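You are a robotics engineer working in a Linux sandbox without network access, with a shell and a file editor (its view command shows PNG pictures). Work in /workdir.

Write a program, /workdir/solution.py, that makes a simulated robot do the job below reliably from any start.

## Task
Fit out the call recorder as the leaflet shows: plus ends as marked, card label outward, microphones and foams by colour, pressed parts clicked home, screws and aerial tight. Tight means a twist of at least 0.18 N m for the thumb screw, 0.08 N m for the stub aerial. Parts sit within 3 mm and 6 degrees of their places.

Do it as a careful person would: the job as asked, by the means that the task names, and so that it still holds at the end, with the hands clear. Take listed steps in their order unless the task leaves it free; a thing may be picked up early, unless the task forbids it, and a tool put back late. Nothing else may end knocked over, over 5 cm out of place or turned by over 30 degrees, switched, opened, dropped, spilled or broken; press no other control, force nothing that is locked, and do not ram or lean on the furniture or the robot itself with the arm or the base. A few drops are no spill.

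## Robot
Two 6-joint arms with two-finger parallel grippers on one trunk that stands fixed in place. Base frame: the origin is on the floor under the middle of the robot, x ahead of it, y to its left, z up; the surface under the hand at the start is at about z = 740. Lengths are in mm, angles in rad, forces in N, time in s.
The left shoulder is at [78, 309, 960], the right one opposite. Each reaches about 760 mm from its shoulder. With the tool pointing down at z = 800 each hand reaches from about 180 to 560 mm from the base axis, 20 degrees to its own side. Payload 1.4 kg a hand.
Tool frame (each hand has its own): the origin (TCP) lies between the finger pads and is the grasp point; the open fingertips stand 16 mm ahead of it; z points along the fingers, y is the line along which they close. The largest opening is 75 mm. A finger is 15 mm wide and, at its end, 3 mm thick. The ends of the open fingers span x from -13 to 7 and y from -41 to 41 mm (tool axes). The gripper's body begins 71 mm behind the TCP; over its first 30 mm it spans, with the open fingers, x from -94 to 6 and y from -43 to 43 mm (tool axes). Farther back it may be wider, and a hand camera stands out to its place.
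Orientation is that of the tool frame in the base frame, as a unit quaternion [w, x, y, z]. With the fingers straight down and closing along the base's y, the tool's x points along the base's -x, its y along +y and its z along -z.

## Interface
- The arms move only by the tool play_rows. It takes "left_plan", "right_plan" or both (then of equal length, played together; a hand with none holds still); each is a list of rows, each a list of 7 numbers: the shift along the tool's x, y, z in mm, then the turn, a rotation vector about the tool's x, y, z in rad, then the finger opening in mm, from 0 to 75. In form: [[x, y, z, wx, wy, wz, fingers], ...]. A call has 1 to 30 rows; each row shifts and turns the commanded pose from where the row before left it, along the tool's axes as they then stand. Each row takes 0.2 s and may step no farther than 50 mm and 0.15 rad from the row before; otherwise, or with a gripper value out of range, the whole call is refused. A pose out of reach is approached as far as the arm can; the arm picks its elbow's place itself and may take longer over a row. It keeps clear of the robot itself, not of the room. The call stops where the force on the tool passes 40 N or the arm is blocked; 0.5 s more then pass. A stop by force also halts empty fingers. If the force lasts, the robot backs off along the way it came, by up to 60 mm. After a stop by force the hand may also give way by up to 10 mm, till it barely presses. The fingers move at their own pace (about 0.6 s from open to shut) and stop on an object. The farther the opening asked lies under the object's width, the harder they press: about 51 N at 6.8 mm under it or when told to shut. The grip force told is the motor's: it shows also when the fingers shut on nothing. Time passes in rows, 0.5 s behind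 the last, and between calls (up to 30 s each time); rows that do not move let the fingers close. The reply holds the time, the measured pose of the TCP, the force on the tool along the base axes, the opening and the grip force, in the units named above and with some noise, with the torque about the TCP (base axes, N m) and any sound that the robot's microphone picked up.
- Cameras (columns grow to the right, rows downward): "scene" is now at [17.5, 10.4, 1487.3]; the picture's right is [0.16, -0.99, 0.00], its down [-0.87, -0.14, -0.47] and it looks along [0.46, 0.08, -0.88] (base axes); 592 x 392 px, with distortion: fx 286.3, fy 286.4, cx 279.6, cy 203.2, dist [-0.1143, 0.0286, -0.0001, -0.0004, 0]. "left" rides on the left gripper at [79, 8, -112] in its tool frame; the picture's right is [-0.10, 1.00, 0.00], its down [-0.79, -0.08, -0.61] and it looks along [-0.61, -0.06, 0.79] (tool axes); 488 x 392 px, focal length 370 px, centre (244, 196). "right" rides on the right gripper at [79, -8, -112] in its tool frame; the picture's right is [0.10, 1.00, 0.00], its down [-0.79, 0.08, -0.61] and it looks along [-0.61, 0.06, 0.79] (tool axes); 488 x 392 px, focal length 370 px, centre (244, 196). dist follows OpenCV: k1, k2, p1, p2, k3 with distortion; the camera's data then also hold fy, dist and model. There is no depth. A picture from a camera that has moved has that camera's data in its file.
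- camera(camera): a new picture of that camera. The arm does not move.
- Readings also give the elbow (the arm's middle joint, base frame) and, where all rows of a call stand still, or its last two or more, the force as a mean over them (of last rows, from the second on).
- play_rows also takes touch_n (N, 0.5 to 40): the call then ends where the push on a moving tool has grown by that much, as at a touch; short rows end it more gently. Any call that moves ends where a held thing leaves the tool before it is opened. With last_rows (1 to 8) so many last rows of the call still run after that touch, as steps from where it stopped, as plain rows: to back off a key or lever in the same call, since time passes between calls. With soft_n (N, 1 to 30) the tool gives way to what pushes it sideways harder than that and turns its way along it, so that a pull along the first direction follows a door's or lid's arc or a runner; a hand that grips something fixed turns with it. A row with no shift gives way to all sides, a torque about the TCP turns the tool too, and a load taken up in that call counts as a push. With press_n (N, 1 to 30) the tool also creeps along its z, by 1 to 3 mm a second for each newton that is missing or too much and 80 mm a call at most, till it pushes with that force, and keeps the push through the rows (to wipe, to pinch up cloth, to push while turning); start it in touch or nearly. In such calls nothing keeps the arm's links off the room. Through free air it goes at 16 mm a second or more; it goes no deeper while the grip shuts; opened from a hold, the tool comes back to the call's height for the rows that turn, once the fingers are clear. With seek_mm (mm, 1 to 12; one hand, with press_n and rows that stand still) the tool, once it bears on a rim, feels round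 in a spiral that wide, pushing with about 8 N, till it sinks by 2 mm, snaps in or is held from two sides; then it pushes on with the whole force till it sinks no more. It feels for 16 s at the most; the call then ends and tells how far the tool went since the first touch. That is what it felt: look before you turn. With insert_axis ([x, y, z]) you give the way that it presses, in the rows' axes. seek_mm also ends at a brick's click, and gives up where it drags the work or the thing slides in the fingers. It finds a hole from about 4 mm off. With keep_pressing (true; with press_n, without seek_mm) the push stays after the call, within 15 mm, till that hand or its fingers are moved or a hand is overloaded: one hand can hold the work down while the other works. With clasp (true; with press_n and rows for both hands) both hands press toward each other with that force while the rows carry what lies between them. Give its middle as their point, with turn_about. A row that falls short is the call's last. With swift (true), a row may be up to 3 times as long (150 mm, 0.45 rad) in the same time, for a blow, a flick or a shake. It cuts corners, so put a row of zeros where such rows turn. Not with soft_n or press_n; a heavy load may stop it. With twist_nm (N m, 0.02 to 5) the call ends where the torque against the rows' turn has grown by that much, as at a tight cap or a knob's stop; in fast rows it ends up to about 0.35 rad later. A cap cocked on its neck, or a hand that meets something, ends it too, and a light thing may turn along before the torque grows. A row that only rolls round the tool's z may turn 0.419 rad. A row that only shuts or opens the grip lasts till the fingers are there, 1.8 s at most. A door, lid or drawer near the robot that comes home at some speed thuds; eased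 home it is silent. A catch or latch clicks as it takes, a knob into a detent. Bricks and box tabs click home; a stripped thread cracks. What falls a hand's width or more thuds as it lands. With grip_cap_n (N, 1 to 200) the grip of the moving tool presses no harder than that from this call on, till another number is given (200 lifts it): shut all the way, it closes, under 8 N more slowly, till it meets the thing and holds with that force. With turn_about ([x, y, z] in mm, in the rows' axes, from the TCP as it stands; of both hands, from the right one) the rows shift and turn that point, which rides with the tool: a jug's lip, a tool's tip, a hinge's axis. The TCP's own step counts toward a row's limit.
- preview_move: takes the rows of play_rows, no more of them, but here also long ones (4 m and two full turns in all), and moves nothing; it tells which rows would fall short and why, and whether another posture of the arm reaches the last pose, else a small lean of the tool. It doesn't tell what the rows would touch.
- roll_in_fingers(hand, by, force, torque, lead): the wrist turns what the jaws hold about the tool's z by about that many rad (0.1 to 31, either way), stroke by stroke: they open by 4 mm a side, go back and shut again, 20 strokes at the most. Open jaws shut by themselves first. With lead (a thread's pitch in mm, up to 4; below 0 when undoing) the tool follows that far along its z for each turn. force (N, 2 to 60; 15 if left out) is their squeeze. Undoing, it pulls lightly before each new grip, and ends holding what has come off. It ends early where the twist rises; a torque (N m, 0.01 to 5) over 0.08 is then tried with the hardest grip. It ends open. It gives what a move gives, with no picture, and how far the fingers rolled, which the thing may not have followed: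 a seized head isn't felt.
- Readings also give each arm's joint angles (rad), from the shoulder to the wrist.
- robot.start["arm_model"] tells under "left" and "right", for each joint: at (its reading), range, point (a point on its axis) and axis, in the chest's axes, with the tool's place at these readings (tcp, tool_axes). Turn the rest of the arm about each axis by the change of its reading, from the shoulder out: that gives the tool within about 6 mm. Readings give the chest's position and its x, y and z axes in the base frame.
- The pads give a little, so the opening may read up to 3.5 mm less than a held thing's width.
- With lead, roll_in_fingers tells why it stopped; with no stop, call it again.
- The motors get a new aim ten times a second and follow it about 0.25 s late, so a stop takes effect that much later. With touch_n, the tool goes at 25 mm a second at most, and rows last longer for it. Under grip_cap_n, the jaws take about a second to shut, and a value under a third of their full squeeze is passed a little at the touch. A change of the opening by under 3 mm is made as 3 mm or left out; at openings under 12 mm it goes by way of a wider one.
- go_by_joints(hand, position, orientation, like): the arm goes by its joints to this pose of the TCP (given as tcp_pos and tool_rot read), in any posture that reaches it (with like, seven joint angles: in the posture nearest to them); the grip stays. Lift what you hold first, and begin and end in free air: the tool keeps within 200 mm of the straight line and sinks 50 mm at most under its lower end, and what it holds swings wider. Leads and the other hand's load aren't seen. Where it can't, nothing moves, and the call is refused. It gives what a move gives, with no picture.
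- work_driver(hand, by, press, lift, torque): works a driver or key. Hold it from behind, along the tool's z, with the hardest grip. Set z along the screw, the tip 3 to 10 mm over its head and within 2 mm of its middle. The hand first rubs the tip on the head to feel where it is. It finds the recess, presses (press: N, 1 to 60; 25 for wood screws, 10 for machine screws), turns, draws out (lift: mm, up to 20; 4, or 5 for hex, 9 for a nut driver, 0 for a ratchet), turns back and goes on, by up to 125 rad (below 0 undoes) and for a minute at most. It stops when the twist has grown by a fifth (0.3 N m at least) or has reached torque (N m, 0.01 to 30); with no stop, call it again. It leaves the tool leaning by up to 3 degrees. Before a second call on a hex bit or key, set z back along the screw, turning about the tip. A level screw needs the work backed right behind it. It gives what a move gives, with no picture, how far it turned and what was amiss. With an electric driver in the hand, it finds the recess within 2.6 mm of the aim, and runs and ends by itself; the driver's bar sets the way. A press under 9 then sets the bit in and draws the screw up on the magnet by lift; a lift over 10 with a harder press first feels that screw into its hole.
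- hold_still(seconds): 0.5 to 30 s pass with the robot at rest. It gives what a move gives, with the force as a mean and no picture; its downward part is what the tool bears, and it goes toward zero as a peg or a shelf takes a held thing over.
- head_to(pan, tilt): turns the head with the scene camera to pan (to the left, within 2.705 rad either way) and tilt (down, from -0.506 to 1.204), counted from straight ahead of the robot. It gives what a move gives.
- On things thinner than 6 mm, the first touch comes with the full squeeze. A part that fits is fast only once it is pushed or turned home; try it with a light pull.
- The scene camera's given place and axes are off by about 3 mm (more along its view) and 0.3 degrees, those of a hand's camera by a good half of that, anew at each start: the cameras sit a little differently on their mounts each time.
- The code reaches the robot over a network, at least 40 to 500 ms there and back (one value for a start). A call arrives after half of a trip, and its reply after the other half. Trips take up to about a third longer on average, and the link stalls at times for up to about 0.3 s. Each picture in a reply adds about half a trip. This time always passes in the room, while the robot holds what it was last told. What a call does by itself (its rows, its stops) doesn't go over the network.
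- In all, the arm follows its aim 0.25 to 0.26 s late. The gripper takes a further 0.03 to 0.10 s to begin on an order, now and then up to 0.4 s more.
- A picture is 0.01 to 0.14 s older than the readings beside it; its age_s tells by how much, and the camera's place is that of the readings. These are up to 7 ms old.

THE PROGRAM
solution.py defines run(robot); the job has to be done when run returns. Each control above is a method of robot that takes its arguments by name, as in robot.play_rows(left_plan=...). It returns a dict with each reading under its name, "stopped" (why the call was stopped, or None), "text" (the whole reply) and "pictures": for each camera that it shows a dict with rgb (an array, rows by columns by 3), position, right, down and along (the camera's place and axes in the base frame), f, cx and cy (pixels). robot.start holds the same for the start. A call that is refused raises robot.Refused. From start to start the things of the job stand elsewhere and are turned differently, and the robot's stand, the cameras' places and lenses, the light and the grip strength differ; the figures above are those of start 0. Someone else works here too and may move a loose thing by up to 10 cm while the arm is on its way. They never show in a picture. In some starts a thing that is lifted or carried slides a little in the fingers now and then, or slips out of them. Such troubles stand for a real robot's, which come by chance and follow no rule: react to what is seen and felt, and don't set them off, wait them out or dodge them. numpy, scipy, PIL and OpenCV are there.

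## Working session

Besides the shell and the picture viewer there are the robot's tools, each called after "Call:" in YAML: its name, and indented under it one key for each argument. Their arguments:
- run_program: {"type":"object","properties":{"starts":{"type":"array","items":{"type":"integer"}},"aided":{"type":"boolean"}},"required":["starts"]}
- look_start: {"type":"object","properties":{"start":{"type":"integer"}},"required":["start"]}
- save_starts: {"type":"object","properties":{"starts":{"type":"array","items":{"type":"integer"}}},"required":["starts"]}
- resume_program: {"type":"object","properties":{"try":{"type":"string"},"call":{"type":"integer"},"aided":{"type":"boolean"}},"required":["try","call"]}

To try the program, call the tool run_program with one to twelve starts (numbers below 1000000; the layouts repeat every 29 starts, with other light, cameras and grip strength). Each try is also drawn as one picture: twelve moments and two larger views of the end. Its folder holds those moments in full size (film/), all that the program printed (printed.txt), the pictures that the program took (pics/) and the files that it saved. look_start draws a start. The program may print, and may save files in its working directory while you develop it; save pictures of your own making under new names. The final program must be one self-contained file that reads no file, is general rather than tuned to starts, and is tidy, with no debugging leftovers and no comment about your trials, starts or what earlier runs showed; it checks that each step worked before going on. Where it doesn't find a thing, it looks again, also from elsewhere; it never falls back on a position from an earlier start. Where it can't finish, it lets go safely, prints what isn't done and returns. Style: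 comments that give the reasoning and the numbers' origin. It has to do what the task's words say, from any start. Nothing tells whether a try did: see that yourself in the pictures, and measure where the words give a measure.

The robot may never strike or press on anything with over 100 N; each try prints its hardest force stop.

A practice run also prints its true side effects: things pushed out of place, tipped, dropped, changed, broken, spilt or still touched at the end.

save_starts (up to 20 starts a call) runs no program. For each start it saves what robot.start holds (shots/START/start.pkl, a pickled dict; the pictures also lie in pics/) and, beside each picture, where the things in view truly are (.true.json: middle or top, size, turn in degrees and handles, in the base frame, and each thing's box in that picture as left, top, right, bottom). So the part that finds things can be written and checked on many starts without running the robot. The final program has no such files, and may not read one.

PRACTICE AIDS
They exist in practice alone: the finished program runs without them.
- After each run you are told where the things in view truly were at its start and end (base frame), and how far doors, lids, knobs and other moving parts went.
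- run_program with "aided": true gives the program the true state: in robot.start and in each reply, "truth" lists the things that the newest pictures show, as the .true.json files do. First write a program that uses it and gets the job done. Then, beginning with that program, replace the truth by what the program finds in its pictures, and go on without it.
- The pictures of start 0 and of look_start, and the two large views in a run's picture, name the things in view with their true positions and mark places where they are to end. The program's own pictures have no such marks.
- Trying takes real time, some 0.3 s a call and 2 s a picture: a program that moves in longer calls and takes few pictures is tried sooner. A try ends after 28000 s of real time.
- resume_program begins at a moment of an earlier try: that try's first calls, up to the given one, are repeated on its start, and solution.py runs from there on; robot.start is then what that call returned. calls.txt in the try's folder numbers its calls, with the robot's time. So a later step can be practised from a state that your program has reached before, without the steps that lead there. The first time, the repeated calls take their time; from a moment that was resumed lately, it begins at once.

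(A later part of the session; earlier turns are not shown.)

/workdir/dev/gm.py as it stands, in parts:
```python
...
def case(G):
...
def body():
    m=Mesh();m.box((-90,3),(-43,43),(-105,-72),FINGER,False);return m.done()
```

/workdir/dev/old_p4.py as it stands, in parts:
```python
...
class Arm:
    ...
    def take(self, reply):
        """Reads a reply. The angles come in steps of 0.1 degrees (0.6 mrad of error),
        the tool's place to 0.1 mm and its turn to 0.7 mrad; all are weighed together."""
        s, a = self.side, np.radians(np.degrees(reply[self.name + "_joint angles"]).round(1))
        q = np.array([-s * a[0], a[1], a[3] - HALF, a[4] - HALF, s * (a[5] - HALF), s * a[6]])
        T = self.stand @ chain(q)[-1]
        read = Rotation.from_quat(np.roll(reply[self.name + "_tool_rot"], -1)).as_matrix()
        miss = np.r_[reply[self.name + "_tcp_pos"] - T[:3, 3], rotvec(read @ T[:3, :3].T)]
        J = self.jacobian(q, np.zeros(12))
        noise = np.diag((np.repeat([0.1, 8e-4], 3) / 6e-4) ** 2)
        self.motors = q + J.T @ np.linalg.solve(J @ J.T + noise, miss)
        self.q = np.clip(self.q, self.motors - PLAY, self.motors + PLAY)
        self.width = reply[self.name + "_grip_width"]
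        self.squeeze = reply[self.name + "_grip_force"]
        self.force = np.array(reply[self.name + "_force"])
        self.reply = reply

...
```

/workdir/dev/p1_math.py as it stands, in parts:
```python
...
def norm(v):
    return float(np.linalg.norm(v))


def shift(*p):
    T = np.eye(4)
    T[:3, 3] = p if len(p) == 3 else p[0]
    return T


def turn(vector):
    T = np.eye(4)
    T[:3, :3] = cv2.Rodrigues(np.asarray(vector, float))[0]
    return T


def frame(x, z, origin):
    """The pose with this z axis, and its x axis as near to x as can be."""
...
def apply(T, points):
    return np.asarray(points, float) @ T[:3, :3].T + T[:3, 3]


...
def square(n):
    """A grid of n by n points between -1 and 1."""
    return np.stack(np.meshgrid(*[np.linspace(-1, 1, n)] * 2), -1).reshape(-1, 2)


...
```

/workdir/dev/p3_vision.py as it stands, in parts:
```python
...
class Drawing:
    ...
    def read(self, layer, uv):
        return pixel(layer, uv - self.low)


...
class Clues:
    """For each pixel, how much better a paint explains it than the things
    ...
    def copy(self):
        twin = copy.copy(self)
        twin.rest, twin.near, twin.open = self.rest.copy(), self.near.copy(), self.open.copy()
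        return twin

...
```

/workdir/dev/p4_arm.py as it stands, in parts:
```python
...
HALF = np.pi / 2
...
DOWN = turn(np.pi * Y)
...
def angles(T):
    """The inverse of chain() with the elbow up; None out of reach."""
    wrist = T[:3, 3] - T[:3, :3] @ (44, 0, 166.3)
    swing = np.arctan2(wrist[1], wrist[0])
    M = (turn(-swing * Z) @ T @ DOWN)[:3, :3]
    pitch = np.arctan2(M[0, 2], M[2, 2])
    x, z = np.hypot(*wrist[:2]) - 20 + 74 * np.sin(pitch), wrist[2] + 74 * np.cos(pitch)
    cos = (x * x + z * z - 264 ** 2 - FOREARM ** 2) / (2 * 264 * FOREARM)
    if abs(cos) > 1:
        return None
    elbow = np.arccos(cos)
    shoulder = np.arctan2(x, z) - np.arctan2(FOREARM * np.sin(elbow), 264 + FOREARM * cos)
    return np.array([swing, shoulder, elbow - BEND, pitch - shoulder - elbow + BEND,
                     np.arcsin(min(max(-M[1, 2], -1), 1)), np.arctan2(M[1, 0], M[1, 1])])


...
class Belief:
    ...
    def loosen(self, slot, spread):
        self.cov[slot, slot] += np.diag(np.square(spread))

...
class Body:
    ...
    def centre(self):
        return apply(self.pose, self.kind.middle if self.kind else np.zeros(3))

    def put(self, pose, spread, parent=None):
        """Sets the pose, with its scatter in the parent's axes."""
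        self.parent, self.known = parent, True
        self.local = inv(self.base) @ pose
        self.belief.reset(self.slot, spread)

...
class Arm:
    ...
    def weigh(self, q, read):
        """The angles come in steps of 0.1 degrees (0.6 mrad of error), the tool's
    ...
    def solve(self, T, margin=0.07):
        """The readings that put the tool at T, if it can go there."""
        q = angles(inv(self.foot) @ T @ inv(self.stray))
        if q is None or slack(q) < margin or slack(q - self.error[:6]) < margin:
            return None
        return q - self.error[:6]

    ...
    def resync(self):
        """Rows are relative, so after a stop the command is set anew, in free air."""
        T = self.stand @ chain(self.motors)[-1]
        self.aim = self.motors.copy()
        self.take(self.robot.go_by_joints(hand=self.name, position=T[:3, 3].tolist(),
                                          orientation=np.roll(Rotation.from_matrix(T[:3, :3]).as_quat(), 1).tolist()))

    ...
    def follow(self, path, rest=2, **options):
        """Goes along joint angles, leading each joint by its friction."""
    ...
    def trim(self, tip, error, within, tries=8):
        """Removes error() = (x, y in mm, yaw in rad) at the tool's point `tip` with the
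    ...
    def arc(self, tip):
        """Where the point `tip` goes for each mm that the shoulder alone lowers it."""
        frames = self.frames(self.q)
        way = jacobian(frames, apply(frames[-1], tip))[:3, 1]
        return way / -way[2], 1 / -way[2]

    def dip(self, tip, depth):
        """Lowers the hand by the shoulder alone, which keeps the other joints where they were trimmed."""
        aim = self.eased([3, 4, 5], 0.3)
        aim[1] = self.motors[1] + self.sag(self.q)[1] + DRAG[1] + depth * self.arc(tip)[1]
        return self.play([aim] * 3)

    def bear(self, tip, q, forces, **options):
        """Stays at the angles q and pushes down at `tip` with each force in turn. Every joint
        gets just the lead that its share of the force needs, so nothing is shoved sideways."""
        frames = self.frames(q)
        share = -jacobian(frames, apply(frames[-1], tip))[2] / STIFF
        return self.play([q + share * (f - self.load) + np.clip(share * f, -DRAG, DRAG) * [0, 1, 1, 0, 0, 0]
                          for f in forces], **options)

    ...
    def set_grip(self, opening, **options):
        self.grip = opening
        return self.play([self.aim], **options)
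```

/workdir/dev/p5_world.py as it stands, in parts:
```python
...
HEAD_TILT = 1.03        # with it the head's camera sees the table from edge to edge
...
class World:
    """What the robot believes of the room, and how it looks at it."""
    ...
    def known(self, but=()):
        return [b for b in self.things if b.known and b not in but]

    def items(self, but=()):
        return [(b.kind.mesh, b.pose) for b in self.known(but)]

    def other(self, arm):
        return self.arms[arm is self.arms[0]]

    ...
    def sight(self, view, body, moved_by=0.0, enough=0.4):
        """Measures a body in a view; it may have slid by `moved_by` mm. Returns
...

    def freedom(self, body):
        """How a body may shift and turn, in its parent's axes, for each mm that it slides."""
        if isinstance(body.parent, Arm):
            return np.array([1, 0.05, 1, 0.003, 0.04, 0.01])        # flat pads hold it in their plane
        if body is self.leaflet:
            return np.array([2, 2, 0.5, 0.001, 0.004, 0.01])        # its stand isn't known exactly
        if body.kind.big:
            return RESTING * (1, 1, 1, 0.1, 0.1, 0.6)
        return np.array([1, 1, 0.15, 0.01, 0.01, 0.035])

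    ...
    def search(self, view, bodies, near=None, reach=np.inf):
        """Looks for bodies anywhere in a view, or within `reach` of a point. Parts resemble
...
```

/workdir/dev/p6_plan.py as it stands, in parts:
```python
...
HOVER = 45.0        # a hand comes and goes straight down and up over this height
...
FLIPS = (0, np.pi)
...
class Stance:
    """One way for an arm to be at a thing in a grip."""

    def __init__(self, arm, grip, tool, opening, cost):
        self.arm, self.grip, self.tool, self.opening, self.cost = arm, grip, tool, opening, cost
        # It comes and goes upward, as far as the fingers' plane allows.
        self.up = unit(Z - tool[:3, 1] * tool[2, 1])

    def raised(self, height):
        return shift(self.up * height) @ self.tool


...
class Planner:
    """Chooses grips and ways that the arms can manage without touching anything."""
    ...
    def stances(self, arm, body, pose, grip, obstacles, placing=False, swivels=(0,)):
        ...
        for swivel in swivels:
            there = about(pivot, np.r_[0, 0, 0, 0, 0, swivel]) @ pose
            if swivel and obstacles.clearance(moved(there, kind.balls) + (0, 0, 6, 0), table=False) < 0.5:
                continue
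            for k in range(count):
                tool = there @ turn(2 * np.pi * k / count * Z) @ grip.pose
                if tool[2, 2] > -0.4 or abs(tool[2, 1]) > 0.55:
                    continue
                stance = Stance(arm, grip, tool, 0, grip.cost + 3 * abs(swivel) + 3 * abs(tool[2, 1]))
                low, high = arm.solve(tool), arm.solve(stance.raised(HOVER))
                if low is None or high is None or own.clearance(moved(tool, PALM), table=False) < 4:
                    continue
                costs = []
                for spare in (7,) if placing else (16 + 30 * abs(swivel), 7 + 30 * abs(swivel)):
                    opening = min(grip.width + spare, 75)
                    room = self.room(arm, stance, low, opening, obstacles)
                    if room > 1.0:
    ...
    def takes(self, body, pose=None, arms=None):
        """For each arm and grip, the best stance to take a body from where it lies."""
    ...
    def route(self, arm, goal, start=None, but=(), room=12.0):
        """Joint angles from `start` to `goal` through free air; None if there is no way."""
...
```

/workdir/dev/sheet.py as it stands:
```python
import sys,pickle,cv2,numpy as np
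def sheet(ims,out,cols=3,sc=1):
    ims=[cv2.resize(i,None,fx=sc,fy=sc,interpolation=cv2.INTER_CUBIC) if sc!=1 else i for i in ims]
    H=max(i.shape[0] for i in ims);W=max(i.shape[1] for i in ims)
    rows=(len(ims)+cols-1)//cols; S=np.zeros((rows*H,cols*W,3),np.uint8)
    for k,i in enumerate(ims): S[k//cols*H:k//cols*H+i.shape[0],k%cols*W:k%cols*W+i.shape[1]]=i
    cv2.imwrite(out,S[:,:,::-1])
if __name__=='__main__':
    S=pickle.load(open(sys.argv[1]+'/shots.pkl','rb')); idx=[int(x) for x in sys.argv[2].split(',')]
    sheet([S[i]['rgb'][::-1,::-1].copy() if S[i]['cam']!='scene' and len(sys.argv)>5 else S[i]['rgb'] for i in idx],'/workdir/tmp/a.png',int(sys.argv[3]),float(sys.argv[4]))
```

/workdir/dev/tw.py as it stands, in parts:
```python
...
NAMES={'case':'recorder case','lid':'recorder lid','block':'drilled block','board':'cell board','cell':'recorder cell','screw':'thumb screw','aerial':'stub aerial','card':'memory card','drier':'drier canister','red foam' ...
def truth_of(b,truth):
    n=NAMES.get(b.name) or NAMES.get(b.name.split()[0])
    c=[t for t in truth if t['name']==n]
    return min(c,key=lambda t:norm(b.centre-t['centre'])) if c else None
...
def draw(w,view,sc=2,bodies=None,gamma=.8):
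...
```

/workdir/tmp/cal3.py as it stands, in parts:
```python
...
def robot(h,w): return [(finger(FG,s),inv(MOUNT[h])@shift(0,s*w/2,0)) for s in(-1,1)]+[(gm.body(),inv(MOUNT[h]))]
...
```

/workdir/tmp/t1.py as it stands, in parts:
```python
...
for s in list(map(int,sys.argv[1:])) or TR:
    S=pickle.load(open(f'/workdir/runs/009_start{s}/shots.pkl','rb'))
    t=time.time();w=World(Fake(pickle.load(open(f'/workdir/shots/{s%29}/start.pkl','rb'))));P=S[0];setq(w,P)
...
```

```bash
cd /workdir && cat > dev/p7_hands.py <<'E'
from p6_plan import *

# ---------------------------------------------------------------- handling


class Trouble(Exception):
    """A step did not come off; the robot looks again and tries anew."""


def log(*a):  # DEV
    pass  # DEV


class Hands:
    """Looking for things, taking them and putting them down."""

    def __init__(self, robot):
        self.robot = robot
        self.world = World(robot)
        self.planner = Planner(self.world)
        for arm in self.world.arms:
            arm.resync()

    # ------------------------------------------------------------ moving
    def parking(self, arm):
        """Out to the side, where the head's camera sees past the arm."""
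        return angles(inv(arm.stand) @ shift(130, 560 * arm.side, 1010) @ turn(1.3 * arm.side * Z) @ DOWN)

    def park(self, arm):
        if np.abs(arm.q - self.parking(arm))[:3].max() > 0.1:
            self.travel(arm, self.parking(arm), rest=0)

    def travel(self, arm, goal, rest=2, but=()):
        if goal is None:
            raise Trouble("out of reach")
        path = self.planner.route(arm, goal, but=but)
        if path is None:
            raise Trouble("no free way")
        if not arm.follow(path, rest):
            raise Trouble(f"stopped on the way: {arm.reply['stopped']}")

    def glide(self, arm, T, step=10.0, rest=2):
        path = arm.line(T, step)
        if path is None:
            raise Trouble("out of reach")
        if not arm.follow(path, rest):
            raise Trouble(f"stopped: {arm.reply['stopped']}")

    def activate(self, arm):
        """One arm works at a time."""
        self.park(self.world.other(arm))

    # ----------------------------------------------------------- looking
    def survey(self):
        world = self.world
        for arm in world.arms:
            self.park(arm)
        self.robot.head_to(pan=0.0, tilt=HEAD_TILT)
        view = world.look(world.head)
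        world.search(view, [b for b in world.things if b is not world.card])
        # The card is too small for this camera, but its holder is at one end of the board.
        clues = Clues(view, world.items(), 1)
        maps = clues.maps(CARD)
        ends = [world.board.pose @ turn(a * Z) for a in FLIPS]
        scores = [clues.weigh(CARD, maps, T, apply(T, (-78, -35, 24.6)) + np.c_[square(5) * 3, np.zeros(25)])[0].max() for T in ends]
        log("card", scores)
        world.board.local = ends[int(np.argmax(scores))]
        world.card.put(world.board.pose @ shift(-78, -35, 8.6), np.r_[1, 1, 0.5, 0.02, 0.02, 0.02], world.board)

    def look(self, arm, *bodies, slid=4.0):
        """Takes a picture, and measures the large things and `bodies` in it. Returns their supports."""
        world = self.world
        view = world.look(arm)
        large = [b for b in world.known([world.leaflet]) if b.kind.big and b not in bodies]
        for b in sorted(large, key=lambda b: b.kind.turns):
            world.sight(view, b, enough=0.5)
        found = [world.sight(view, b, slid) for b in bodies]
        self.view = view
        log("look", arm.name, [(b.name, round(f, 2)) for b, f in zip(bodies, found)], view)
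        return found

    # ------------------------------------------------------------ taking
    def follow_up(self, body, stance, pose, **options):
        """The stance like this one, now that the pose is known better."""
        obstacles = self.planner.obstacles([body])
        swivels = (0, -0.25, 0.25, -0.5, 0.5) if stance.swivel else (0,)
        stances = self.planner.stances(stance.arm, body, pose, stance.grip, obstacles, swivels=swivels, **options)
        if not stances:
            raise Trouble("no room for the hand")
        return min(stances, key=lambda s: s.cost + 2 * norm(gap(s.tool, stance.tool)[3:]))

    def take(self, body, stance, squeeze=200):
        arm, world = stance.arm, self.world
        self.activate(arm)
        arm.grip = 75
        self.travel(arm, arm.solve(stance.raised(HOVER)))
        if not self.look(arm, body)[0]:
            raise Trouble(f"the {body.name} is not where it was")
        stance = self.follow_up(body, stance, body.pose)
        arm.grip = stance.opening
        self.travel(arm, arm.solve(stance.raised(HOVER)), rest=1)
        self.glide(arm, stance.raised(22))
        self.look(arm, body)
        stance = self.follow_up(body, stance, body.pose)
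        tip = np.array([0, 0, 12.0])

        def error(height):
            return np.r_[(apply(stance.raised(height), tip) - apply(arm.pose, tip))[:2], 0]
        self.glide(arm, stance.raised(12), 5)
        arm.trim(tip, lambda: error(12), (1.2, 1), 3)
        self.glide(arm, stance.tool, 4)
        log("at grip", gap(stance.tool, arm.pose))
        arm.trim(tip, lambda: error(0), (1.2, 1), 2)
        high = (arm.pose - stance.tool)[2, 3]
        if high > 1.5:
            arm.dip(tip, high)
        log("at grip", gap(stance.tool, arm.pose))
        arm.set_grip(0, grip_cap_n=squeeze)
        log("shut", arm.width, arm.reply[arm.name + "_grip_force"])
        if not stance.grip.width - 5 < arm.width < stance.grip.width + 3:
            raise Trouble(f"the fingers shut to {arm.width:.1f} mm on the {body.name}")
        self.hold(arm, body, stance)
        return stance

    def hold(self, arm, body, stance):
        """The pads have turned and centred the body between them."""
        if body.kind.big:
            local = inv(arm.pose) @ body.pose
        else:
            point = apply(stance.grip.pose, (-1, 0, 9))
            due = inv(stance.grip.pose)
            local = inv(arm.pose) @ body.pose
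            axis = due[:3, 2] if abs(due[1, 2]) > 0.9 else local[:3, 2] * (1, 0, 1)
            pivot = np.array([0, 0, point[2]])
            local = frame(due[:3, 0], axis, apply(local, pivot) * (1, 0, 1)) @ shift(-pivot)
        body.put(arm.pose @ local, self.world.freedom(body, True) * (1.5, 5, 1, 3, 1.5, 1.5), arm)

    def release(self, arm, body, opening, parent=None):
        pose = body.pose
        arm.load = 0.0
        arm.set_grip(opening)
        body.put(pose, np.zeros(6), parent)
        self.world.belief.loosen(body.slot, self.world.freedom(body) * 2)
E
python - <<'E'
s=open('/workdir/dev/p6_plan.py').read()
s=s.replace("""    def __init__(self, arm, grip, tool, opening, cost):
        self.arm, self.grip, self.tool, self.opening, self.cost = arm, grip, tool, opening, cost
""","""    def __init__(self, arm, grip, tool, swivel, cost):
        self.arm, self.grip, self.tool, self.swivel, self.cost = arm, grip, tool, swivel, cost
        self.opening = 75
""").replace("Stance(arm, grip, tool, 0, grip.cost","Stance(arm, grip, tool, swivel, grip.cost")
open('/workdir/dev/p6_plan.py','w').write(s)
s=open('/workdir/dev/p5_world.py').read()
s=s.replace("def freedom(self, body):","def freedom(self, body, held=False):").replace("if isinstance(body.parent, Arm):\n            return np.array([1, 0.05","if held or isinstance(body.parent, Arm):\n            return np.array([1, 0.05")
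open('/workdir/dev/p5_world.py','w').write(s)
E
cat > dev/hx.py <<'E'
"""dev harness: logging, overlays, recording"""
import pickle,sys,os,time,traceback
import p7_hands
from p7_hands import *
from tw import draw,truth_of,NAMES
np.set_printoptions(precision=2,suppress=True,linewidth=200)
class Rec:
    def __init__(s,robot): s.r=robot;s.start=robot.start;s.Refused=robot.Refused;s.n=0;s.t=robot.start.get('t',0);s.truth=robot.start.get('truth');s.calls=[];s.pic=None
    def __getattr__(s,name):
        def f(**k):
            out=getattr(s.r,name)(**k);s.n+=1;s.t=out.get('t',s.t)
            if out.get('truth'): s.truth=out['truth']
            if name=='camera': s.pic=out['pictures'][k['camera']]
            txt=out.get('text','')
            for line in txt.split('\n'):
                if any(w in line.lower() for w in('sound','heard','click','thud','stopped','crack')) and 'stopped: None' not in line: log('   >>',line[:300])
            return out
        return f
G={}
def log(*a):
    R=G['R'];a=list(a)
    for k,x in enumerate(a):
        if isinstance(x,View):
            os.makedirs('ov',exist_ok=True);name=f'ov/{R.n:04d}.jpg';a[k]=name
            cv2.imwrite(name,draw(G['w'],x,2)[:,:,::-1],[cv2.IMWRITE_JPEG_QUALITY,85])
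            w=G['w'];pickle.dump(dict(raw=x.raw.astype(np.uint8),gain=w.gains[x.carrier],f=x.f,centre=x.centre,pose=x.pose,cam=x.carrier.name,widths=[m.width for m in w.arms],mounts=[m.mount for m in w.arms],things={b.name:b.pose for b in w.known()},truth=R.truth),open(name[:-3]+'pkl','wb'))
    print(f'[{R.n} {R.t:.0f}]',*a,flush=True)
def attach(robot,cls):
    R=G['R']=Rec(robot)
    for m in list(sys.modules.values()):
        if getattr(m,'__name__','').startswith('p') and getattr(m,'__file__','') and '/workdir/dev' in m.__file__ and hasattr(m,'log'): m.log=log
    h=cls(R);G['w']=h.world;return h
def errs(w,bodies=None):
    T=G['R'].truth or []
    return ' '.join(f"{b.name}:{(b.centre-t['centre']).round(1)}" for b in bodies or w.known() for t in [truth_of(b,T)] if t)
E
cat > solution.py <<'E'
import sys; sys.path.insert(0,'/workdir/dev')
from hx import *
def best_plan(h,body,goal,arms=None):
    p=h.planner;takes=p.takes(body,arms=arms);ob=p.obstacles([body]);out=[]
    for (arm,g),s in takes.items():
        if g.fits:
            t=p.stances(arm,body,goal,g,ob,placing=True)
            if t: out.append((s.cost+t[0].cost,s,t[0]))
    return min(out,key=lambda o:o[0]) if out else None
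def insert(h,body,local,entry,force,put,within=(0.5,0.02),off=(0,0)):
    w,arm=h.world,put.arm;kind=body.kind
    def tool():
        goal=w.case.pose@local
        T=[goal@turn(Z*a)@inv(body.local) for a in (np.arange(0,6.283,.02) if not kind.turns else np.arange(kind.turns)*2*np.pi/kind.turns)]
        return min(T,key=lambda T:np.abs(T-put.tool)[:3,:3].sum())
    h.travel(arm,arm.solve(shift(0,0,entry+28)@tool()))
    h.look(arm,w.case,body,slid=2);log('in hand',gap(inv(put.grip.pose),body.local),errs(w,[w.case,body]))
    h.glide(arm,shift(0,0,entry+10)@tool());h.glide(arm,shift(0,0,entry+3)@tool(),3)
    h.look(arm,w.case,body,slid=1);log('in hand',gap(inv(put.grip.pose),body.local),errs(w,[w.case,body]))
    lead=kind.middle if kind is CELL else np.zeros(3)
    tip=apply(body.local,lead)
    def where():
        return apply(inv(w.case.pose),apply(body.pose,lead))-apply(local,lead)
    def error():
        goal=apply(w.case.pose@local,lead)+(*off,0);now=apply(body.pose,lead);way=arm.arc(tip)[0]
        e=goal-now-way*max(now[2]-goal[2]-entry+1,0)
        ax=2 if kind is CELL else 0
        yaw=0 if not kind.turns and kind is not CELL else np.cross(body.pose[:3,ax],(w.case.pose@local)[:3,ax])[2]
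        if kind is LID and body.pose[:3,0]@w.case.pose[:3,0]<0: yaw=-yaw
        log('  err',e[:2],round(yaw,3),'h',round(now[2]-goal[2],1));return np.r_[e[:2],yaw]
    arm.trim(tip,error,within)
    arm.dip(tip,where()[2]-entry+2.5);log('dipped',where(),arm.reply[arm.name+'_force'])
    T=tool();h.glide(arm,T,3);log('glided',where(),arm.reply[arm.name+'_force'])
    q=arm.solve(T)
    for f in force:
        arm.bear(tip,q,[f-2,f,f,f]);log('bear',f,where(),arm.reply[arm.name+'_force'],arm.reply['stopped'])
    arm.bear(tip,arm.q,[force[-1]*.6,force[-1]*.3,0,0]);log('eased',where())
    h.look(arm,w.case,body,slid=2);log('seen',where(),errs(w,[w.case,body]))
    h.release(arm,body,put.grip.width+7,w.case)
    h.glide(arm,shift(0,0,35)@arm.pose);arm.set_grip(60)
    h.look(arm,w.case,body,slid=2);log('after',where(),errs(w,[w.case,body]))
def run(robot):
    h=attach(robot,Hands);w=h.world
    h.survey();log('survey',errs(w))
    jobs=[(c,shift(*xy,21)@turn(HALF*Y)@shift(0,0,-24.05),15,(3,6,10,15,20,26)) for c,xy in zip(sorted(w.cells,key=lambda c:c.centre[0]),CRADLES[:2])]
    jobs+=[(w.card,shift(*SLOT,7),13,(3,6,10,15,20,26)),(w.drier,shift(*RING,7),8.5,(3,6,10,15))]
    for b,local,entry,force in jobs:
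        try:
            pl=best_plan(h,b,w.case.pose@local);log('=====',b.name,pl and (pl[0],pl[1].arm.name,pl[1].tool[:3,2],pl[2].tool[:3,2]))
            if not pl: continue
            s=h.take(b,pl[1]);h.glide(s.arm,s.raised(HOVER))
            insert(h,b,local,entry,force,pl[2])
        except Trouble as e:
            log('TROUBLE',e)
            for a in w.arms:
                if b.parent is a: h.release(a,b,75)
                a.set_grip(75)
                if a.pose[2,3]<900: a.follow([a.q-(0,.2,0,0,0,0)])
E
python -c "
import sys;sys.path.insert(0,'/workdir');import solution"; sed -n 1,5p runs/011_start34/calls.txt | cut -c1-300
```

```text
1 0.8 s go_by_joints
2 3.5 s play_rows
3 4.8 s play_rows
4 5.8 s play_rows
5 6.8 s play_rows
```

Call:
run_program:
  starts: [36,46]
  aided: true

```text
start 36: the program ran to its end; ended at 184 s after 115 calls; force stops 0; side effects: none; picture: runs/012_start36/film.png
truly, at the start (base frame, mm): recorder case middle [384.0, 74.0, 764.0], turned 7.0 degrees; drier canister middle [627.0, 126.0, 755.0], turned -93.0 degrees; recorder lid middle [741.0, 408.0, 760.0], turned -120.0 degrees; recorder cell middle [573.0, 225.0, 753.0], turned 134.0 degrees; recorder cell middle [366.0, 236.0, 753.0], turned -25.0 degrees; recorder cell middle [629.0, 50.0, 753.0], turned 154.0 degrees; recorder cell middle [310.0, 338.0, 753.0], turned -174.0 degrees; memory card middle [494.0, 482.0, 765.0], turned -94.0 degrees; thumb screw middle [315.0, -160.0, 749.0], turned 16.0 degrees; thumb screw middle [455.0, -348.0, 752.0], turned -146.0 degrees; stub aerial middle [564.0, -245.0, 804.0], turned -91.0 degrees; red microphone middle [631.0, -48.0, 750.0], turned -84.0 degrees; yellow microphone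 middle [622.0, -174.0, 750.0], turned -12.0 degrees; red foam windshield middle [501.0, -79.0, 790.0], turned -91.0 degrees; yellow foam windshield middle [500.0, -139.0, 790.0], turned -91.0 degrees; cell board middle [524.0, 402.0, 750.0], turned -94.0 degrees
truly, at the end (base frame, mm): recorder case middle [384.0, 74.0, 764.0], turned 7.0 degrees; drier canister middle [448.0, 84.0, 761.0], turned -114.0 degrees; recorder lid middle [741.0, 408.0, 760.0], turned -120.0 degrees; recorder cell middle [333.0, 23.0, 762.0], turned 8.0 degrees; recorder cell middle [629.0, 50.0, 753.0], turned 154.0 degrees; recorder cell middle [310.0, 338.0, 753.0], turned -174.0 degrees; memory card middle [458.0, 37.0, 764.0], turned 7.0 degrees; thumb screw middle [315.0, -160.0, 749.0], turned 16.0 degrees; thumb screw middle [455.0, -348.0, 752.0], turned -146.0 degrees; stub aerial middle [564.0, -245.0, 804.0], turned -91.0 degrees; red microphone middle [631.0, -48.0, 750.0], turned -84.0 degrees; yellow microphone middle [622.0, -174.0, 750.0], turned -12.0 degrees; red foam windshield middle [501.0, -79.0, 790.0], turned -91.0 degrees; yellow foam windshield middle [500.0, -139.0, 790.0], turned -91.0 degrees; drilled block middle [533.0, -170.0, 759.0], turned -91.0 degrees; cell board middle [522.0, 402.0, 750.0], turned -93.0 degrees
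v/0070.jpg
[70 116] in hand [-1.7   0.26 -1.67  0.01  0.01  0.01] case:[-2.7  4.   0.1] card:[-2.8  4.7 -3. ]
[70 116]   err [ 1.46 -0.92] -0.011 h 17.0
[71 118]   err [ 1.55 -0.98] -0.011 h 17.0
[72 119]   err [ 0.08 -0.11] -0.011 h 17.0
[73 120] dipped [-2.26  1.85  6.64] [-3.9, 2.2, 0.9]
[74 122] glided [-1.07  0.27  7.9 ] [3.3, -1.9, 2.8]
[75 124] bear 3 [-1.43  0.57  6.28] [3.4, -1.5, 10.5] None
[76 126] bear 6 [-1.6   0.81  5.15] [3.0, -2.0, 12.9] None
[77 127] bear 10 [-1.63  0.97  4.32] [2.2, -0.4, 14.9] None
[78 129] bear 15 [-2.07  1.33  3.01] [-1.5, 2.1, 18.3] None
[79 130] bear 20 [-3.34  2.34  0.94] [2.6, -1.2, 24.9] None
[80 132] bear 26 [-3.53  2.5  -0.23] [1.5, -2.4, 29.3] None
[81 134] eased [-2.43  0.88  6.95]
[82 134] look left [('case', 0.69), ('card', 0.0)] ov/0082.jpg
[82 134] seen [-1.97  0.66  6.88] case:[-2.7  4.1  0.1] card:[-2.2  4.5 -3.1]
[86 139] look left [('case', 0.67), ('card', 0.47)] ov/0086.jpg
[86 139] after [-1.66 -1.69  6.9 ] case:[-2.6  4.   0.1] card:[-6.5  2.4  5.9]
[86 139] ===== drier (np.float64(4.155703547844126), 'left', array([ 0.5 ,  0.  , -0.87]), array([ 0.46, -0.19, -0.87]))
[88 142] look left [('drier', 0.42)] ov/0088.jpg
[91 146] look left [('drier', 0.0)] ov/0091.jpg
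[93 150] at grip [-1.45  0.06 -2.21 -0.    0.   -0.  ]
[94 152] at grip [ 3.04  0.87 -0.46 -0.01  0.01 -0.  ]
[95 153] shut 17.8 59.0
[98 159] look left [('case', 0.43), ('drier', 0.58)] ov/0098.jpg
[98 159] in hand [ 4.3  -0.04  2.63 -0.   -0.06  0.  ] case:[-3.1  4.   0.1] drier:[-2.2  4.4  0.7]
[101 163] look left [('case', 0.47), ('drier', 0.66)] ov/0101.jpg
[101 163] in hand [ 3.64 -0.04  2.9  -0.   -0.05  0.  ] case:[-3.1  4.   0.1] drier:[-3.   4.6  1.3]
[101 163]   err [ 3.92 -2.04] 0 h 11.6
[102 165]   err [ 2.12 -0.88] 0 h 12.5
[103 166]   err [ 0.02 -0.01] 0 h 13.1
[104 168] dipped [-0.05  0.05  5.63] [0.9, 0.5, 0.9]
[105 170] glided [-0.06 -0.12  1.4 ] [-0.1, 0.5, 5.2]
[106 171] bear 3 [-0.68  0.36  1.  ] [0.5, 0.4, 6.5] None
[107 173] bear 6 [-0.72  0.4   0.19] [-1.5, -0.2, 10.6] None
[108 174] bear 10 [-1.52  0.83 -0.75] [-0.9, -1.0, 11.2] None
[109 176] bear 15 [-2.69  1.62 -1.92] [-2.6, 0.2, 25.9] None
[110 178] eased [ 0.23 -0.46  2.11]
[111 178] look left [('case', 0.48), ('drier', 0.66)] ov/0111.jpg
[111 178] seen [ 0.1  -0.51  1.81] case:[-3.1  4.   0.1] drier:[-2.6  5.   0.6]
[115 183] look left [('case', 0.5), ('drier', 0.49)] ov/0115.jpg
[115 183] after [-2.63  1.79  1.73] case:[-3.4  4.   0.1] drier:[-5.   6.   2.5]

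start 46: the program ran to its end; ended at 109 s after 79 calls; force stops 0; side effects: none; picture: runs/012_start46/film.png
truly, at the start (base frame, mm): recorder case middle [408.0, -202.0, 764.0], turned 161.0 degrees; drier canister middle [278.0, 47.0, 755.0], turned 167.0 degrees; recorder lid middle [683.0, 171.0, 760.0], turned 92.0 degrees; recorder cell middle [713.0, -27.0, 753.0], turned 110.0 degrees; recorder cell middle [688.0, -259.0, 753.0], turned -15.0 degrees; recorder cell middle [553.0, 109.0, 762.0], turned 142.0 degrees; recorder cell middle [441.0, 216.0, 753.0], turned 30.0 degrees; memory card middle [475.0, 124.0, 765.0], turned -89.0 degrees; thumb screw middle [414.0, -497.0, 752.0], turned 134.0 degrees; thumb screw middle [343.0, -599.0, 752.0], turned -159.0 degrees; red microphone middle [592.0, -351.0, 750.0], turned -10.0 degrees; yellow microphone middle [596.0, -482.0, 750.0], turned 8.0 degrees; red foam windshield middle [468.0, -374.0, 790.0], turned -93.0 degrees; yellow foam windshield middle [465.0, -434.0, 790.0], turned -93.0 degrees; drilled block middle [497.0, -465.0, 759.0], turned -93.0 degrees; cell board middle [511.0, 47.0, 750.0], turned -89.0 degrees
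truly, at the end (base frame, mm): recorder case middle [413.0, -200.0, 764.0], turned 159.0 degrees; drier canister middle [278.0, 47.0, 755.0], turned 167.0 degrees; recorder lid middle [683.0, 171.0, 760.0], turned 92.0 degrees; recorder cell middle [713.0, -27.0, 753.0], turned 110.0 degrees; recorder cell middle [688.0, -259.0, 753.0], turned -15.0 degrees; recorder cell middle [548.0, 113.0, 762.0], turned 142.0 degrees; recorder cell middle [441.0, 216.0, 753.0], turned 30.0 degrees; memory card middle [367.0, -132.0, 763.0], turned 160.0 degrees; stub aerial middle [525.0, -542.0, 804.0], turned -93.0 degrees; red microphone middle [592.0, -351.0, 750.0], turned -10.0 degrees; yellow microphone middle [596.0, -482.0, 750.0], turned 8.0 degrees; cell board middle [510.0, 47.0, 750.0], turned -89.0 degrees
1] screw 1:[1.9 7.2 0.6] screw 2:[-13.9   6.2   0.6] card:[ 0.8  1.9 -0.4] drier:[ 2.   3.8 -0.2]
[6 10] ===== cell 1 None
[6 10] ===== cell 3 (np.float64(4.828164409121664), 'left', array([ 0.48, -0.43, -0.77]), array([ 0.61, -0.21, -0.77]))
[8 19] look left [('cell 3', 0.74)] ov/0008.jpg
[15 24] look left [('cell 3', 0.73)] ov/0015.jpg
[18 29] at grip [ 0.35  0.38 -0.8   0.    0.01 -0.  ]
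[18 29] at grip [ 0.35  0.38 -0.8   0.    0.01 -0.  ]
[19 30] shut 25.1 51.7
[20 32] TROUBLE out of reach
[24 36] ===== card (np.float64(5.111964688819016), 'right', array([-0.01,  0.64, -0.77]), array([ 0.61, -0.21, -0.77]))
[32 52] look right [('card', 0.56)] ov/0032.jpg
[40 58] look right [('card', 0.51)] ov/0040.jpg
[45 64] at grip [-3.12 -0.3  -2.75  0.01 -0.   -0.  ]
[46 66] at grip [-0.79  0.31 -0.8   0.    0.   -0.  ]
[47 67] shut 1.1 50.5
[50 74] look right [('case', 0.68), ('card', 0.76)] ov/0050.jpg
[50 74] in hand [ 0.32 -0.1  -1.1  -0.   -0.   -0.  ] case:[ 9.9 -0.5 -0. ] card:[12.  -1.1  1.3]
[53 77] look right [('case', 0.68), ('card', 0.65)] ov/0053.jpg
[53 77] in hand [ 0.56 -0.37 -0.95  0.   -0.    0.01] case:[ 9.8 -0.8 -0. ] card:[11.6 -0.6  1.4]
[53 77]   err [1.65 1.41] -0.016 h 15.5
[54 79]   err [1.29 0.55] -0.005 h 15.8
[55 80]   err [-0.7  0.2] 0.001 h 16.6
[56 81]   err [0.44 0.94] 0.005 h 16.0
[57 82]   err [-0.26 -0.63] 0.003 h 16.1
[58 83]   err [-0.61 -0.7 ] 0.004 h 16.3
[59 84]   err [-0.55 -0.53] 0.004 h 16.1
[60 85]   err [-0.26 -0.06] 0.005 h 16.1
[61 86] dipped [ 0.06  0.25 10.34] [0.2, 0.4, 0.2]
[62 88] glided [-1.61  0.1   4.8 ] [-3.1, -0.4, 7.9]
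[63 89] bear 3 [-1.13  0.24  4.24] [-1.4, -0.7, 7.7] None
[64 90]    >> heard: snap
[64 90] bear 6 [-0.94  0.71 -0.73] [0.2, -0.2, 11.5] None
[65 92] bear 10 [-0.09  1.17 -1.27] [-0.3, 0.1, 13.7] None
[66 93] bear 15 [-0.06  1.31 -1.46] [-1.4, 1.2, 18.7] None
[67 94] bear 20 [ 0.28  1.86 -1.77] [-2.4, -0.2, 17.3] None
[68 94] bear 26 [ 0.28  1.86 -1.77] [-1.8, -1.4, 16.3] None
[69 96] eased [-8.25 -6.74  9.45]
[70 96] look right [('case', 0.0), ('card', 0.49)] ov/0070.jpg
[70 96] seen [-8.91 -6.2  13.88] case:[ 6.  -1.8 -5.1] card:[16.2 -1.4  6.8]
[74 101] look right [('case', 0.64), ('card', 0.0)] ov/0074.jpg
[74 101] after [-8.91 -6.2  13.88] case:[ 4.9 -3.1 -0. ] card:[15.2 -3.6 13.8]
[74 101] ===== drier (np.float64(3.3086723159712648), 'right', array([ 0.,  0., -1.]), array([-0., -0., -1.]))
[76 105] look right [('drier', 0.0)] ov/0076.jpg
[76 105] TROUBLE the drier is not where it was
```

```bash
cd /workdir && head -75 runs/012_start36/printed.txt | cut -c1-220; head -3 runs/012_start46/printed.txt | cut -c1-700; ls runs/012_start36 runs/012_start36/ov
```

```text
[6 12] card [np.float64(-1271.6653695052926), np.float64(-461.29344046875116)]
[6 12] survey case:[-4.2  2.1 -0. ] lid:[-7.9 -0.2  0.4] red foam:[-4.6  2.9 -1.5] yellow foam:[-4.4  3.2 -1.5] red microphone:[-3.1  2.8  0. ] yellow microphone:[-4.4  4.1  0. ] cell 1:[-4.1  2.2  0. ] cell 2:[-2.7 -0.1
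[6 12] ===== cell 2 None
[6 12] ===== cell 1 (np.float64(3.5440491563210763), 'left', array([-0.,  0., -1.]), array([-0., -0., -1.]))
[10 22] look left [('cell 1', 0.55)] ov/0010.jpg
[13 26] look left [('cell 1', 0.56)] ov/0013.jpg
[15 30] at grip [ 1.8  -0.76  1.24  0.    0.01 -0.  ]
[16 32] at grip [ 0.93 -0.62  1.45  0.    0.   -0.  ]
[17 33] shut 25.1 58.6
[20 40] look left [('case', 0.62), ('cell 1', 0.53)] ov/0020.jpg
[20 40] in hand [-1.4   0.09  1.18  0.01 -0.02 -0.  ] case:[-5.8  2.7  0. ] cell 1:[-6.1  3.1  0.7]
[23 44] look left [('case', 0.59), ('cell 1', 0.4)] ov/0023.jpg
[23 44] in hand [-1.63 -0.05  1.03  0.   -0.02 -0.  ] case:[-6.   2.5  0.1] cell 1:[-5.8  3.   1.3]
[23 44]   err [ 0.79 -2.02] -0.002 h 16.2
[24 46]   err [ 0.27 -1.48] -0.004 h 16.1
[25 47]   err [-0.89  0.51] -0.004 h 15.9
[26 48]   err [ 0.5  -0.28] -0.004 h 16.2
[27 49]   err [-0.14  0.51] -0.004 h 16.0
[28 50]   err [-0.08 -0.29] -0.005 h 16.1
[29 52] dipped [-1.4   2.01 11.8 ] [-0.2, 0.3, 0.5]
[30 54] glided [-0.78  0.67  9.48] [-0.4, 1.3, 5.9]
[31 56] bear 3 [-0.7   0.58  9.11] [-0.5, 0.5, 8.4] None
[32 57] bear 6 [-0.79  0.74  3.56] [0.5, 0.9, 8.6] None
[33 59]    >> heard: snap
[33 59] bear 10 [-0.87  0.86  1.29] [-0.8, 0.3, 13.9] None
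[34 60] bear 15 [-0.96  0.97  0.6 ] [0.9, -0.7, 19.4] None
[35 62] bear 20 [-1.26  1.32 -0.43] [-0.2, -0.7, 22.8] None
[36 64] bear 26 [-2.85  3.13 -3.13] [0.6, -1.1, 28.1] None
[37 65] eased [-1.24  0.4   2.02]
[38 65] look left [('case', 0.59), ('cell 1', 0.44)] ov/0038.jpg
[38 65] seen [-1.2  -0.04  1.86] case:[-5.8  2.6  0.1] cell 1:[-6.   2.6  0.9]
[42 70] look left [('case', 0.61), ('cell 1', 0.56)] ov/0042.jpg
[42 70] after [-1.08 -0.45  1.89] case:[-6.2  2.7  0.1] cell 1:[-6.2  2.3  1. ]
[42 70] ===== card (np.float64(4.037398127981728), 'left', array([ 0.,  0., -1.]), array([-0., -0., -1.]))
[50 85] look left [('card', 0.52)] ov/0050.jpg
[58 94] look left [('card', 0.54)] ov/0058.jpg
[62 100] at grip [ 0.29  0.05 -0.84 -0.   -0.   -0.  ]
[62 100] at grip [ 0.29  0.05 -0.84 -0.   -0.   -0.  ]
[63 102] shut 1.1 58.9
[67 112] look left [('case', 0.71), ('card', 0.63)] ov/0067.jpg
[67 112] in hand [-0.01 -0.16 -0.6  -0.    0.    0.  ] case:[-2.7  4.   0. ] card:[-1.3  4.9 -2.4]
[70 116] look left [('case', 0.69), ('card', 0.47)] ov/0070.jpg
[70 116] in hand [-1.7   0.26 -1.67  0.01  0.01  0.01] case:[-2.7  4.   0.1] card:[-2.8  4.7 -3. ]
[70 116]   err [ 1.46 -0.92] -0.011 h 17.0
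[71 118]   err [ 1.55 -0.98] -0.011 h 17.0
[72 119]   err [ 0.08 -0.11] -0.011 h 17.0
[73 120] dipped [-2.26  1.85  6.64] [-3.9, 2.2, 0.9]
[74 122] glided [-1.07  0.27  7.9 ] [3.3, -1.9, 2.8]
[75 124] bear 3 [-1.43  0.57  6.28] [3.4, -1.5, 10.5] None
[76 126] bear 6 [-1.6   0.81  5.15] [3.0, -2.0, 12.9] None
[77 127] bear 10 [-1.63  0.97  4.32] [2.2, -0.4, 14.9] None
[78 129] bear 15 [-2.07  1.33  3.01] [-1.5, 2.1, 18.3] None
[79 130] bear 20 [-3.34  2.34  0.94] [2.6, -1.2, 24.9] None
[80 132] bear 26 [-3.53  2.5  -0.23] [1.5, -2.4, 29.3] None
[81 134] eased [-2.43  0.88  6.95]
[82 134] look left [('case', 0.69), ('card', 0.0)] ov/0082.jpg
[82 134] seen [-1.97  0.66  6.88] case:[-2.7  4.1  0.1] card:[-2.2  4.5 -3.1]
[86 139] look left [('case', 0.67), ('card', 0.47)] ov/0086.jpg
[86 139] after [-1.66 -1.69  6.9 ] case:[-2.6  4.   0.1] card:[-6.5  2.4  5.9]
[86 139] ===== drier (np.float64(4.155703547844126), 'left', array([ 0.5 ,  0.  , -0.87]), array([ 0.46, -0.19, -0.87]))
[88 142] look left [('drier', 0.42)] ov/0088.jpg
[91 146] look left [('drier', 0.0)] ov/0091.jpg
[93 150] at grip [-1.45  0.06 -2.21 -0.    0.   -0.  ]
[94 152] at grip [ 3.04  0.87 -0.46 -0.01  0.01 -0.  ]
[95 153] shut 17.8 59.0
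[98 159] look left [('case', 0.43), ('drier', 0.58)] ov/0098.jpg
[98 159] in hand [ 4.3  -0.04  2.63 -0.   -0.06  0.  ] case:[-3.1  4.   0.1] drier:[-2.2  4.4  0.7]
[101 163] look left [('case', 0.47), ('drier', 0.66)] ov/0101.jpg
[101 163] in hand [ 3.64 -0.04  2.9  -0.   -0.05  0.  ] case:[-3.1  4.   0.1] drier:[-3.   4.6  1.3]
[101 163]   err [ 3.92 -2.04] 0 h 11.6
[102 165]   err [ 2.12 -0.88] 0 h 12.5
[103 166]   err [ 0.02 -0.01] 0 h 13.1
[104 168] dipped [-0.05  0.05  5.63] [0.9, 0.5, 0.9]
[105 170] glided [-0.06 -0.12  1.4 ] [-0.1, 0.5, 5.2]
[106 171] bear 3 [-0.68  0.36  1.  ] [0.5, 0.4, 6.5] None
[6 10] card [np.float64(-1318.1673969161964), np.float64(-495.3265596108597)]
[6 10] survey case:[ 1.7  5.  -0. ] lid:[-1.6  2.3  0.4] red foam:[ 0.1  6.4 -1.5] yellow foam:[ 2.5  5.7 -1.5] red microphone:[-0.3  6.4  0. ] yellow microphone:[-1.3  7.1  0. ] cell 1:[2.  2.1 0. ] cell 2:[-2.4  3.7  0. ] cell 3:[ 2.5  3.3 -0.4] cell 4:[-3.   6.2  0. ] aerial:[1.2 7.1 0.1] screw 1:[1.9 7.2 0.6] screw 2:[-13.9   6.2   0.6] card:[ 0.8  1.9 -0.4] drier:[ 2.   3.8 -0.2]
[6 10] ===== cell 1 None
runs/012_start36:
calls.txt
film
film.png
ov
pics
printed.txt
solution.py

runs/012_start36/ov:
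0010.jpg
0010.pkl
0013.jpg
0013.pkl
0020.jpg
0020.pkl
0023.jpg
0023.pkl
0038.jpg
0038.pkl
0042.jpg
0042.pkl
0050.jpg
0050.pkl
0058.jpg
0058.pkl
0067.jpg
0067.pkl
0070.jpg
0070.pkl
0082.jpg
0082.pkl
0086.jpg
0086.pkl
0088.jpg
0088.pkl
0091.jpg
0091.pkl
0098.jpg
0098.pkl
0101.jpg
0101.pkl
0111.jpg
0111.pkl
0115.jpg
0115.pkl
```

```bash
cd /workdir && cat > dev/ov.py <<'E'
"""usage: ov.py run n1,n2,.. [cols] [scale] [crop x0,y0,x1,y1 in 2x px]"""
import sys,cv2,glob
from sheet import sheet
run=glob.glob('/workdir/runs/'+sys.argv[1]+'*')[0];ims=[]
for n in sys.argv[2].split(','):
    im=cv2.imread(f'{run}/ov/{int(n):04d}.jpg')[:,:,::-1].copy()
    if len(sys.argv)>5: a,b,c,d=map(int,sys.argv[5].split(','));im=im[b:d,a:c].copy()
    cv2.putText(im,n,(4,22),0,.8,(255,255,255),2);ims.append(im)
sheet(ims,'/workdir/tmp/a.png',int(sys.argv[3]) if len(sys.argv)>3 else 3,float(sys.argv[4]) if len(sys.argv)>4 else .6)
E
python dev/ov.py 012_start36 20,23,42,67,70,82,86,101,115 3 1 200,60,800,520
```

```text
(no output)
```

View /workdir/tmp/a.png

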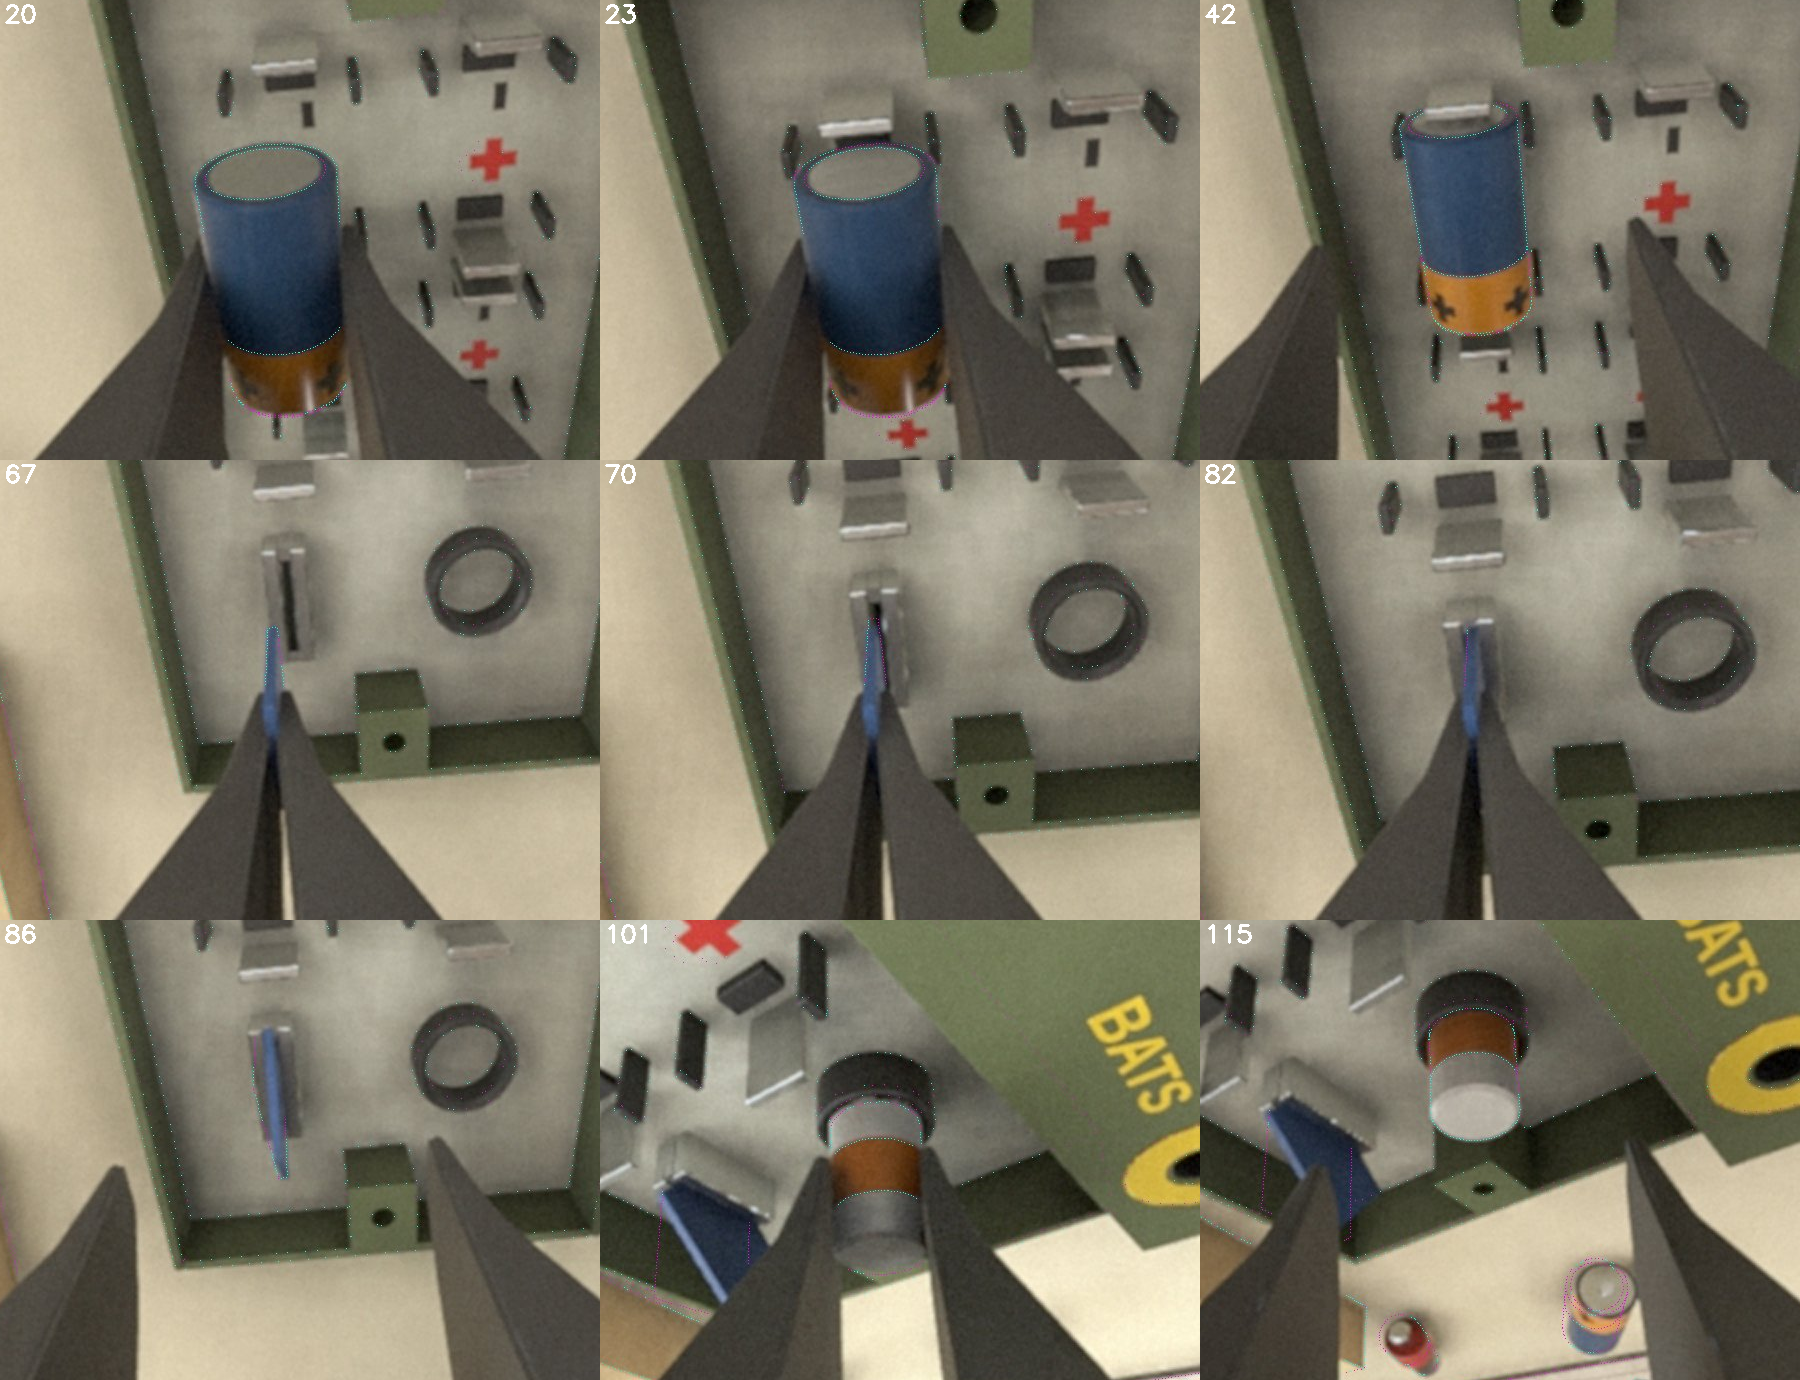

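```bash
cd /workdir && python - <<'E'
import sys;sys.path.insert(0,'dev')
import cv2
from sheet import sheet
f=[('012_start46',76),('012_start36',88),('012_start36',91),('012_start36',50),('012_start36',58),('012_start46',40)]
sheet([cv2.imread(f'runs/{r}/ov/{n:04d}.jpg')[40:480,200:800,::-1] for r,n in f],'tmp/a.png',3)
E
```

```text
(no output)
```

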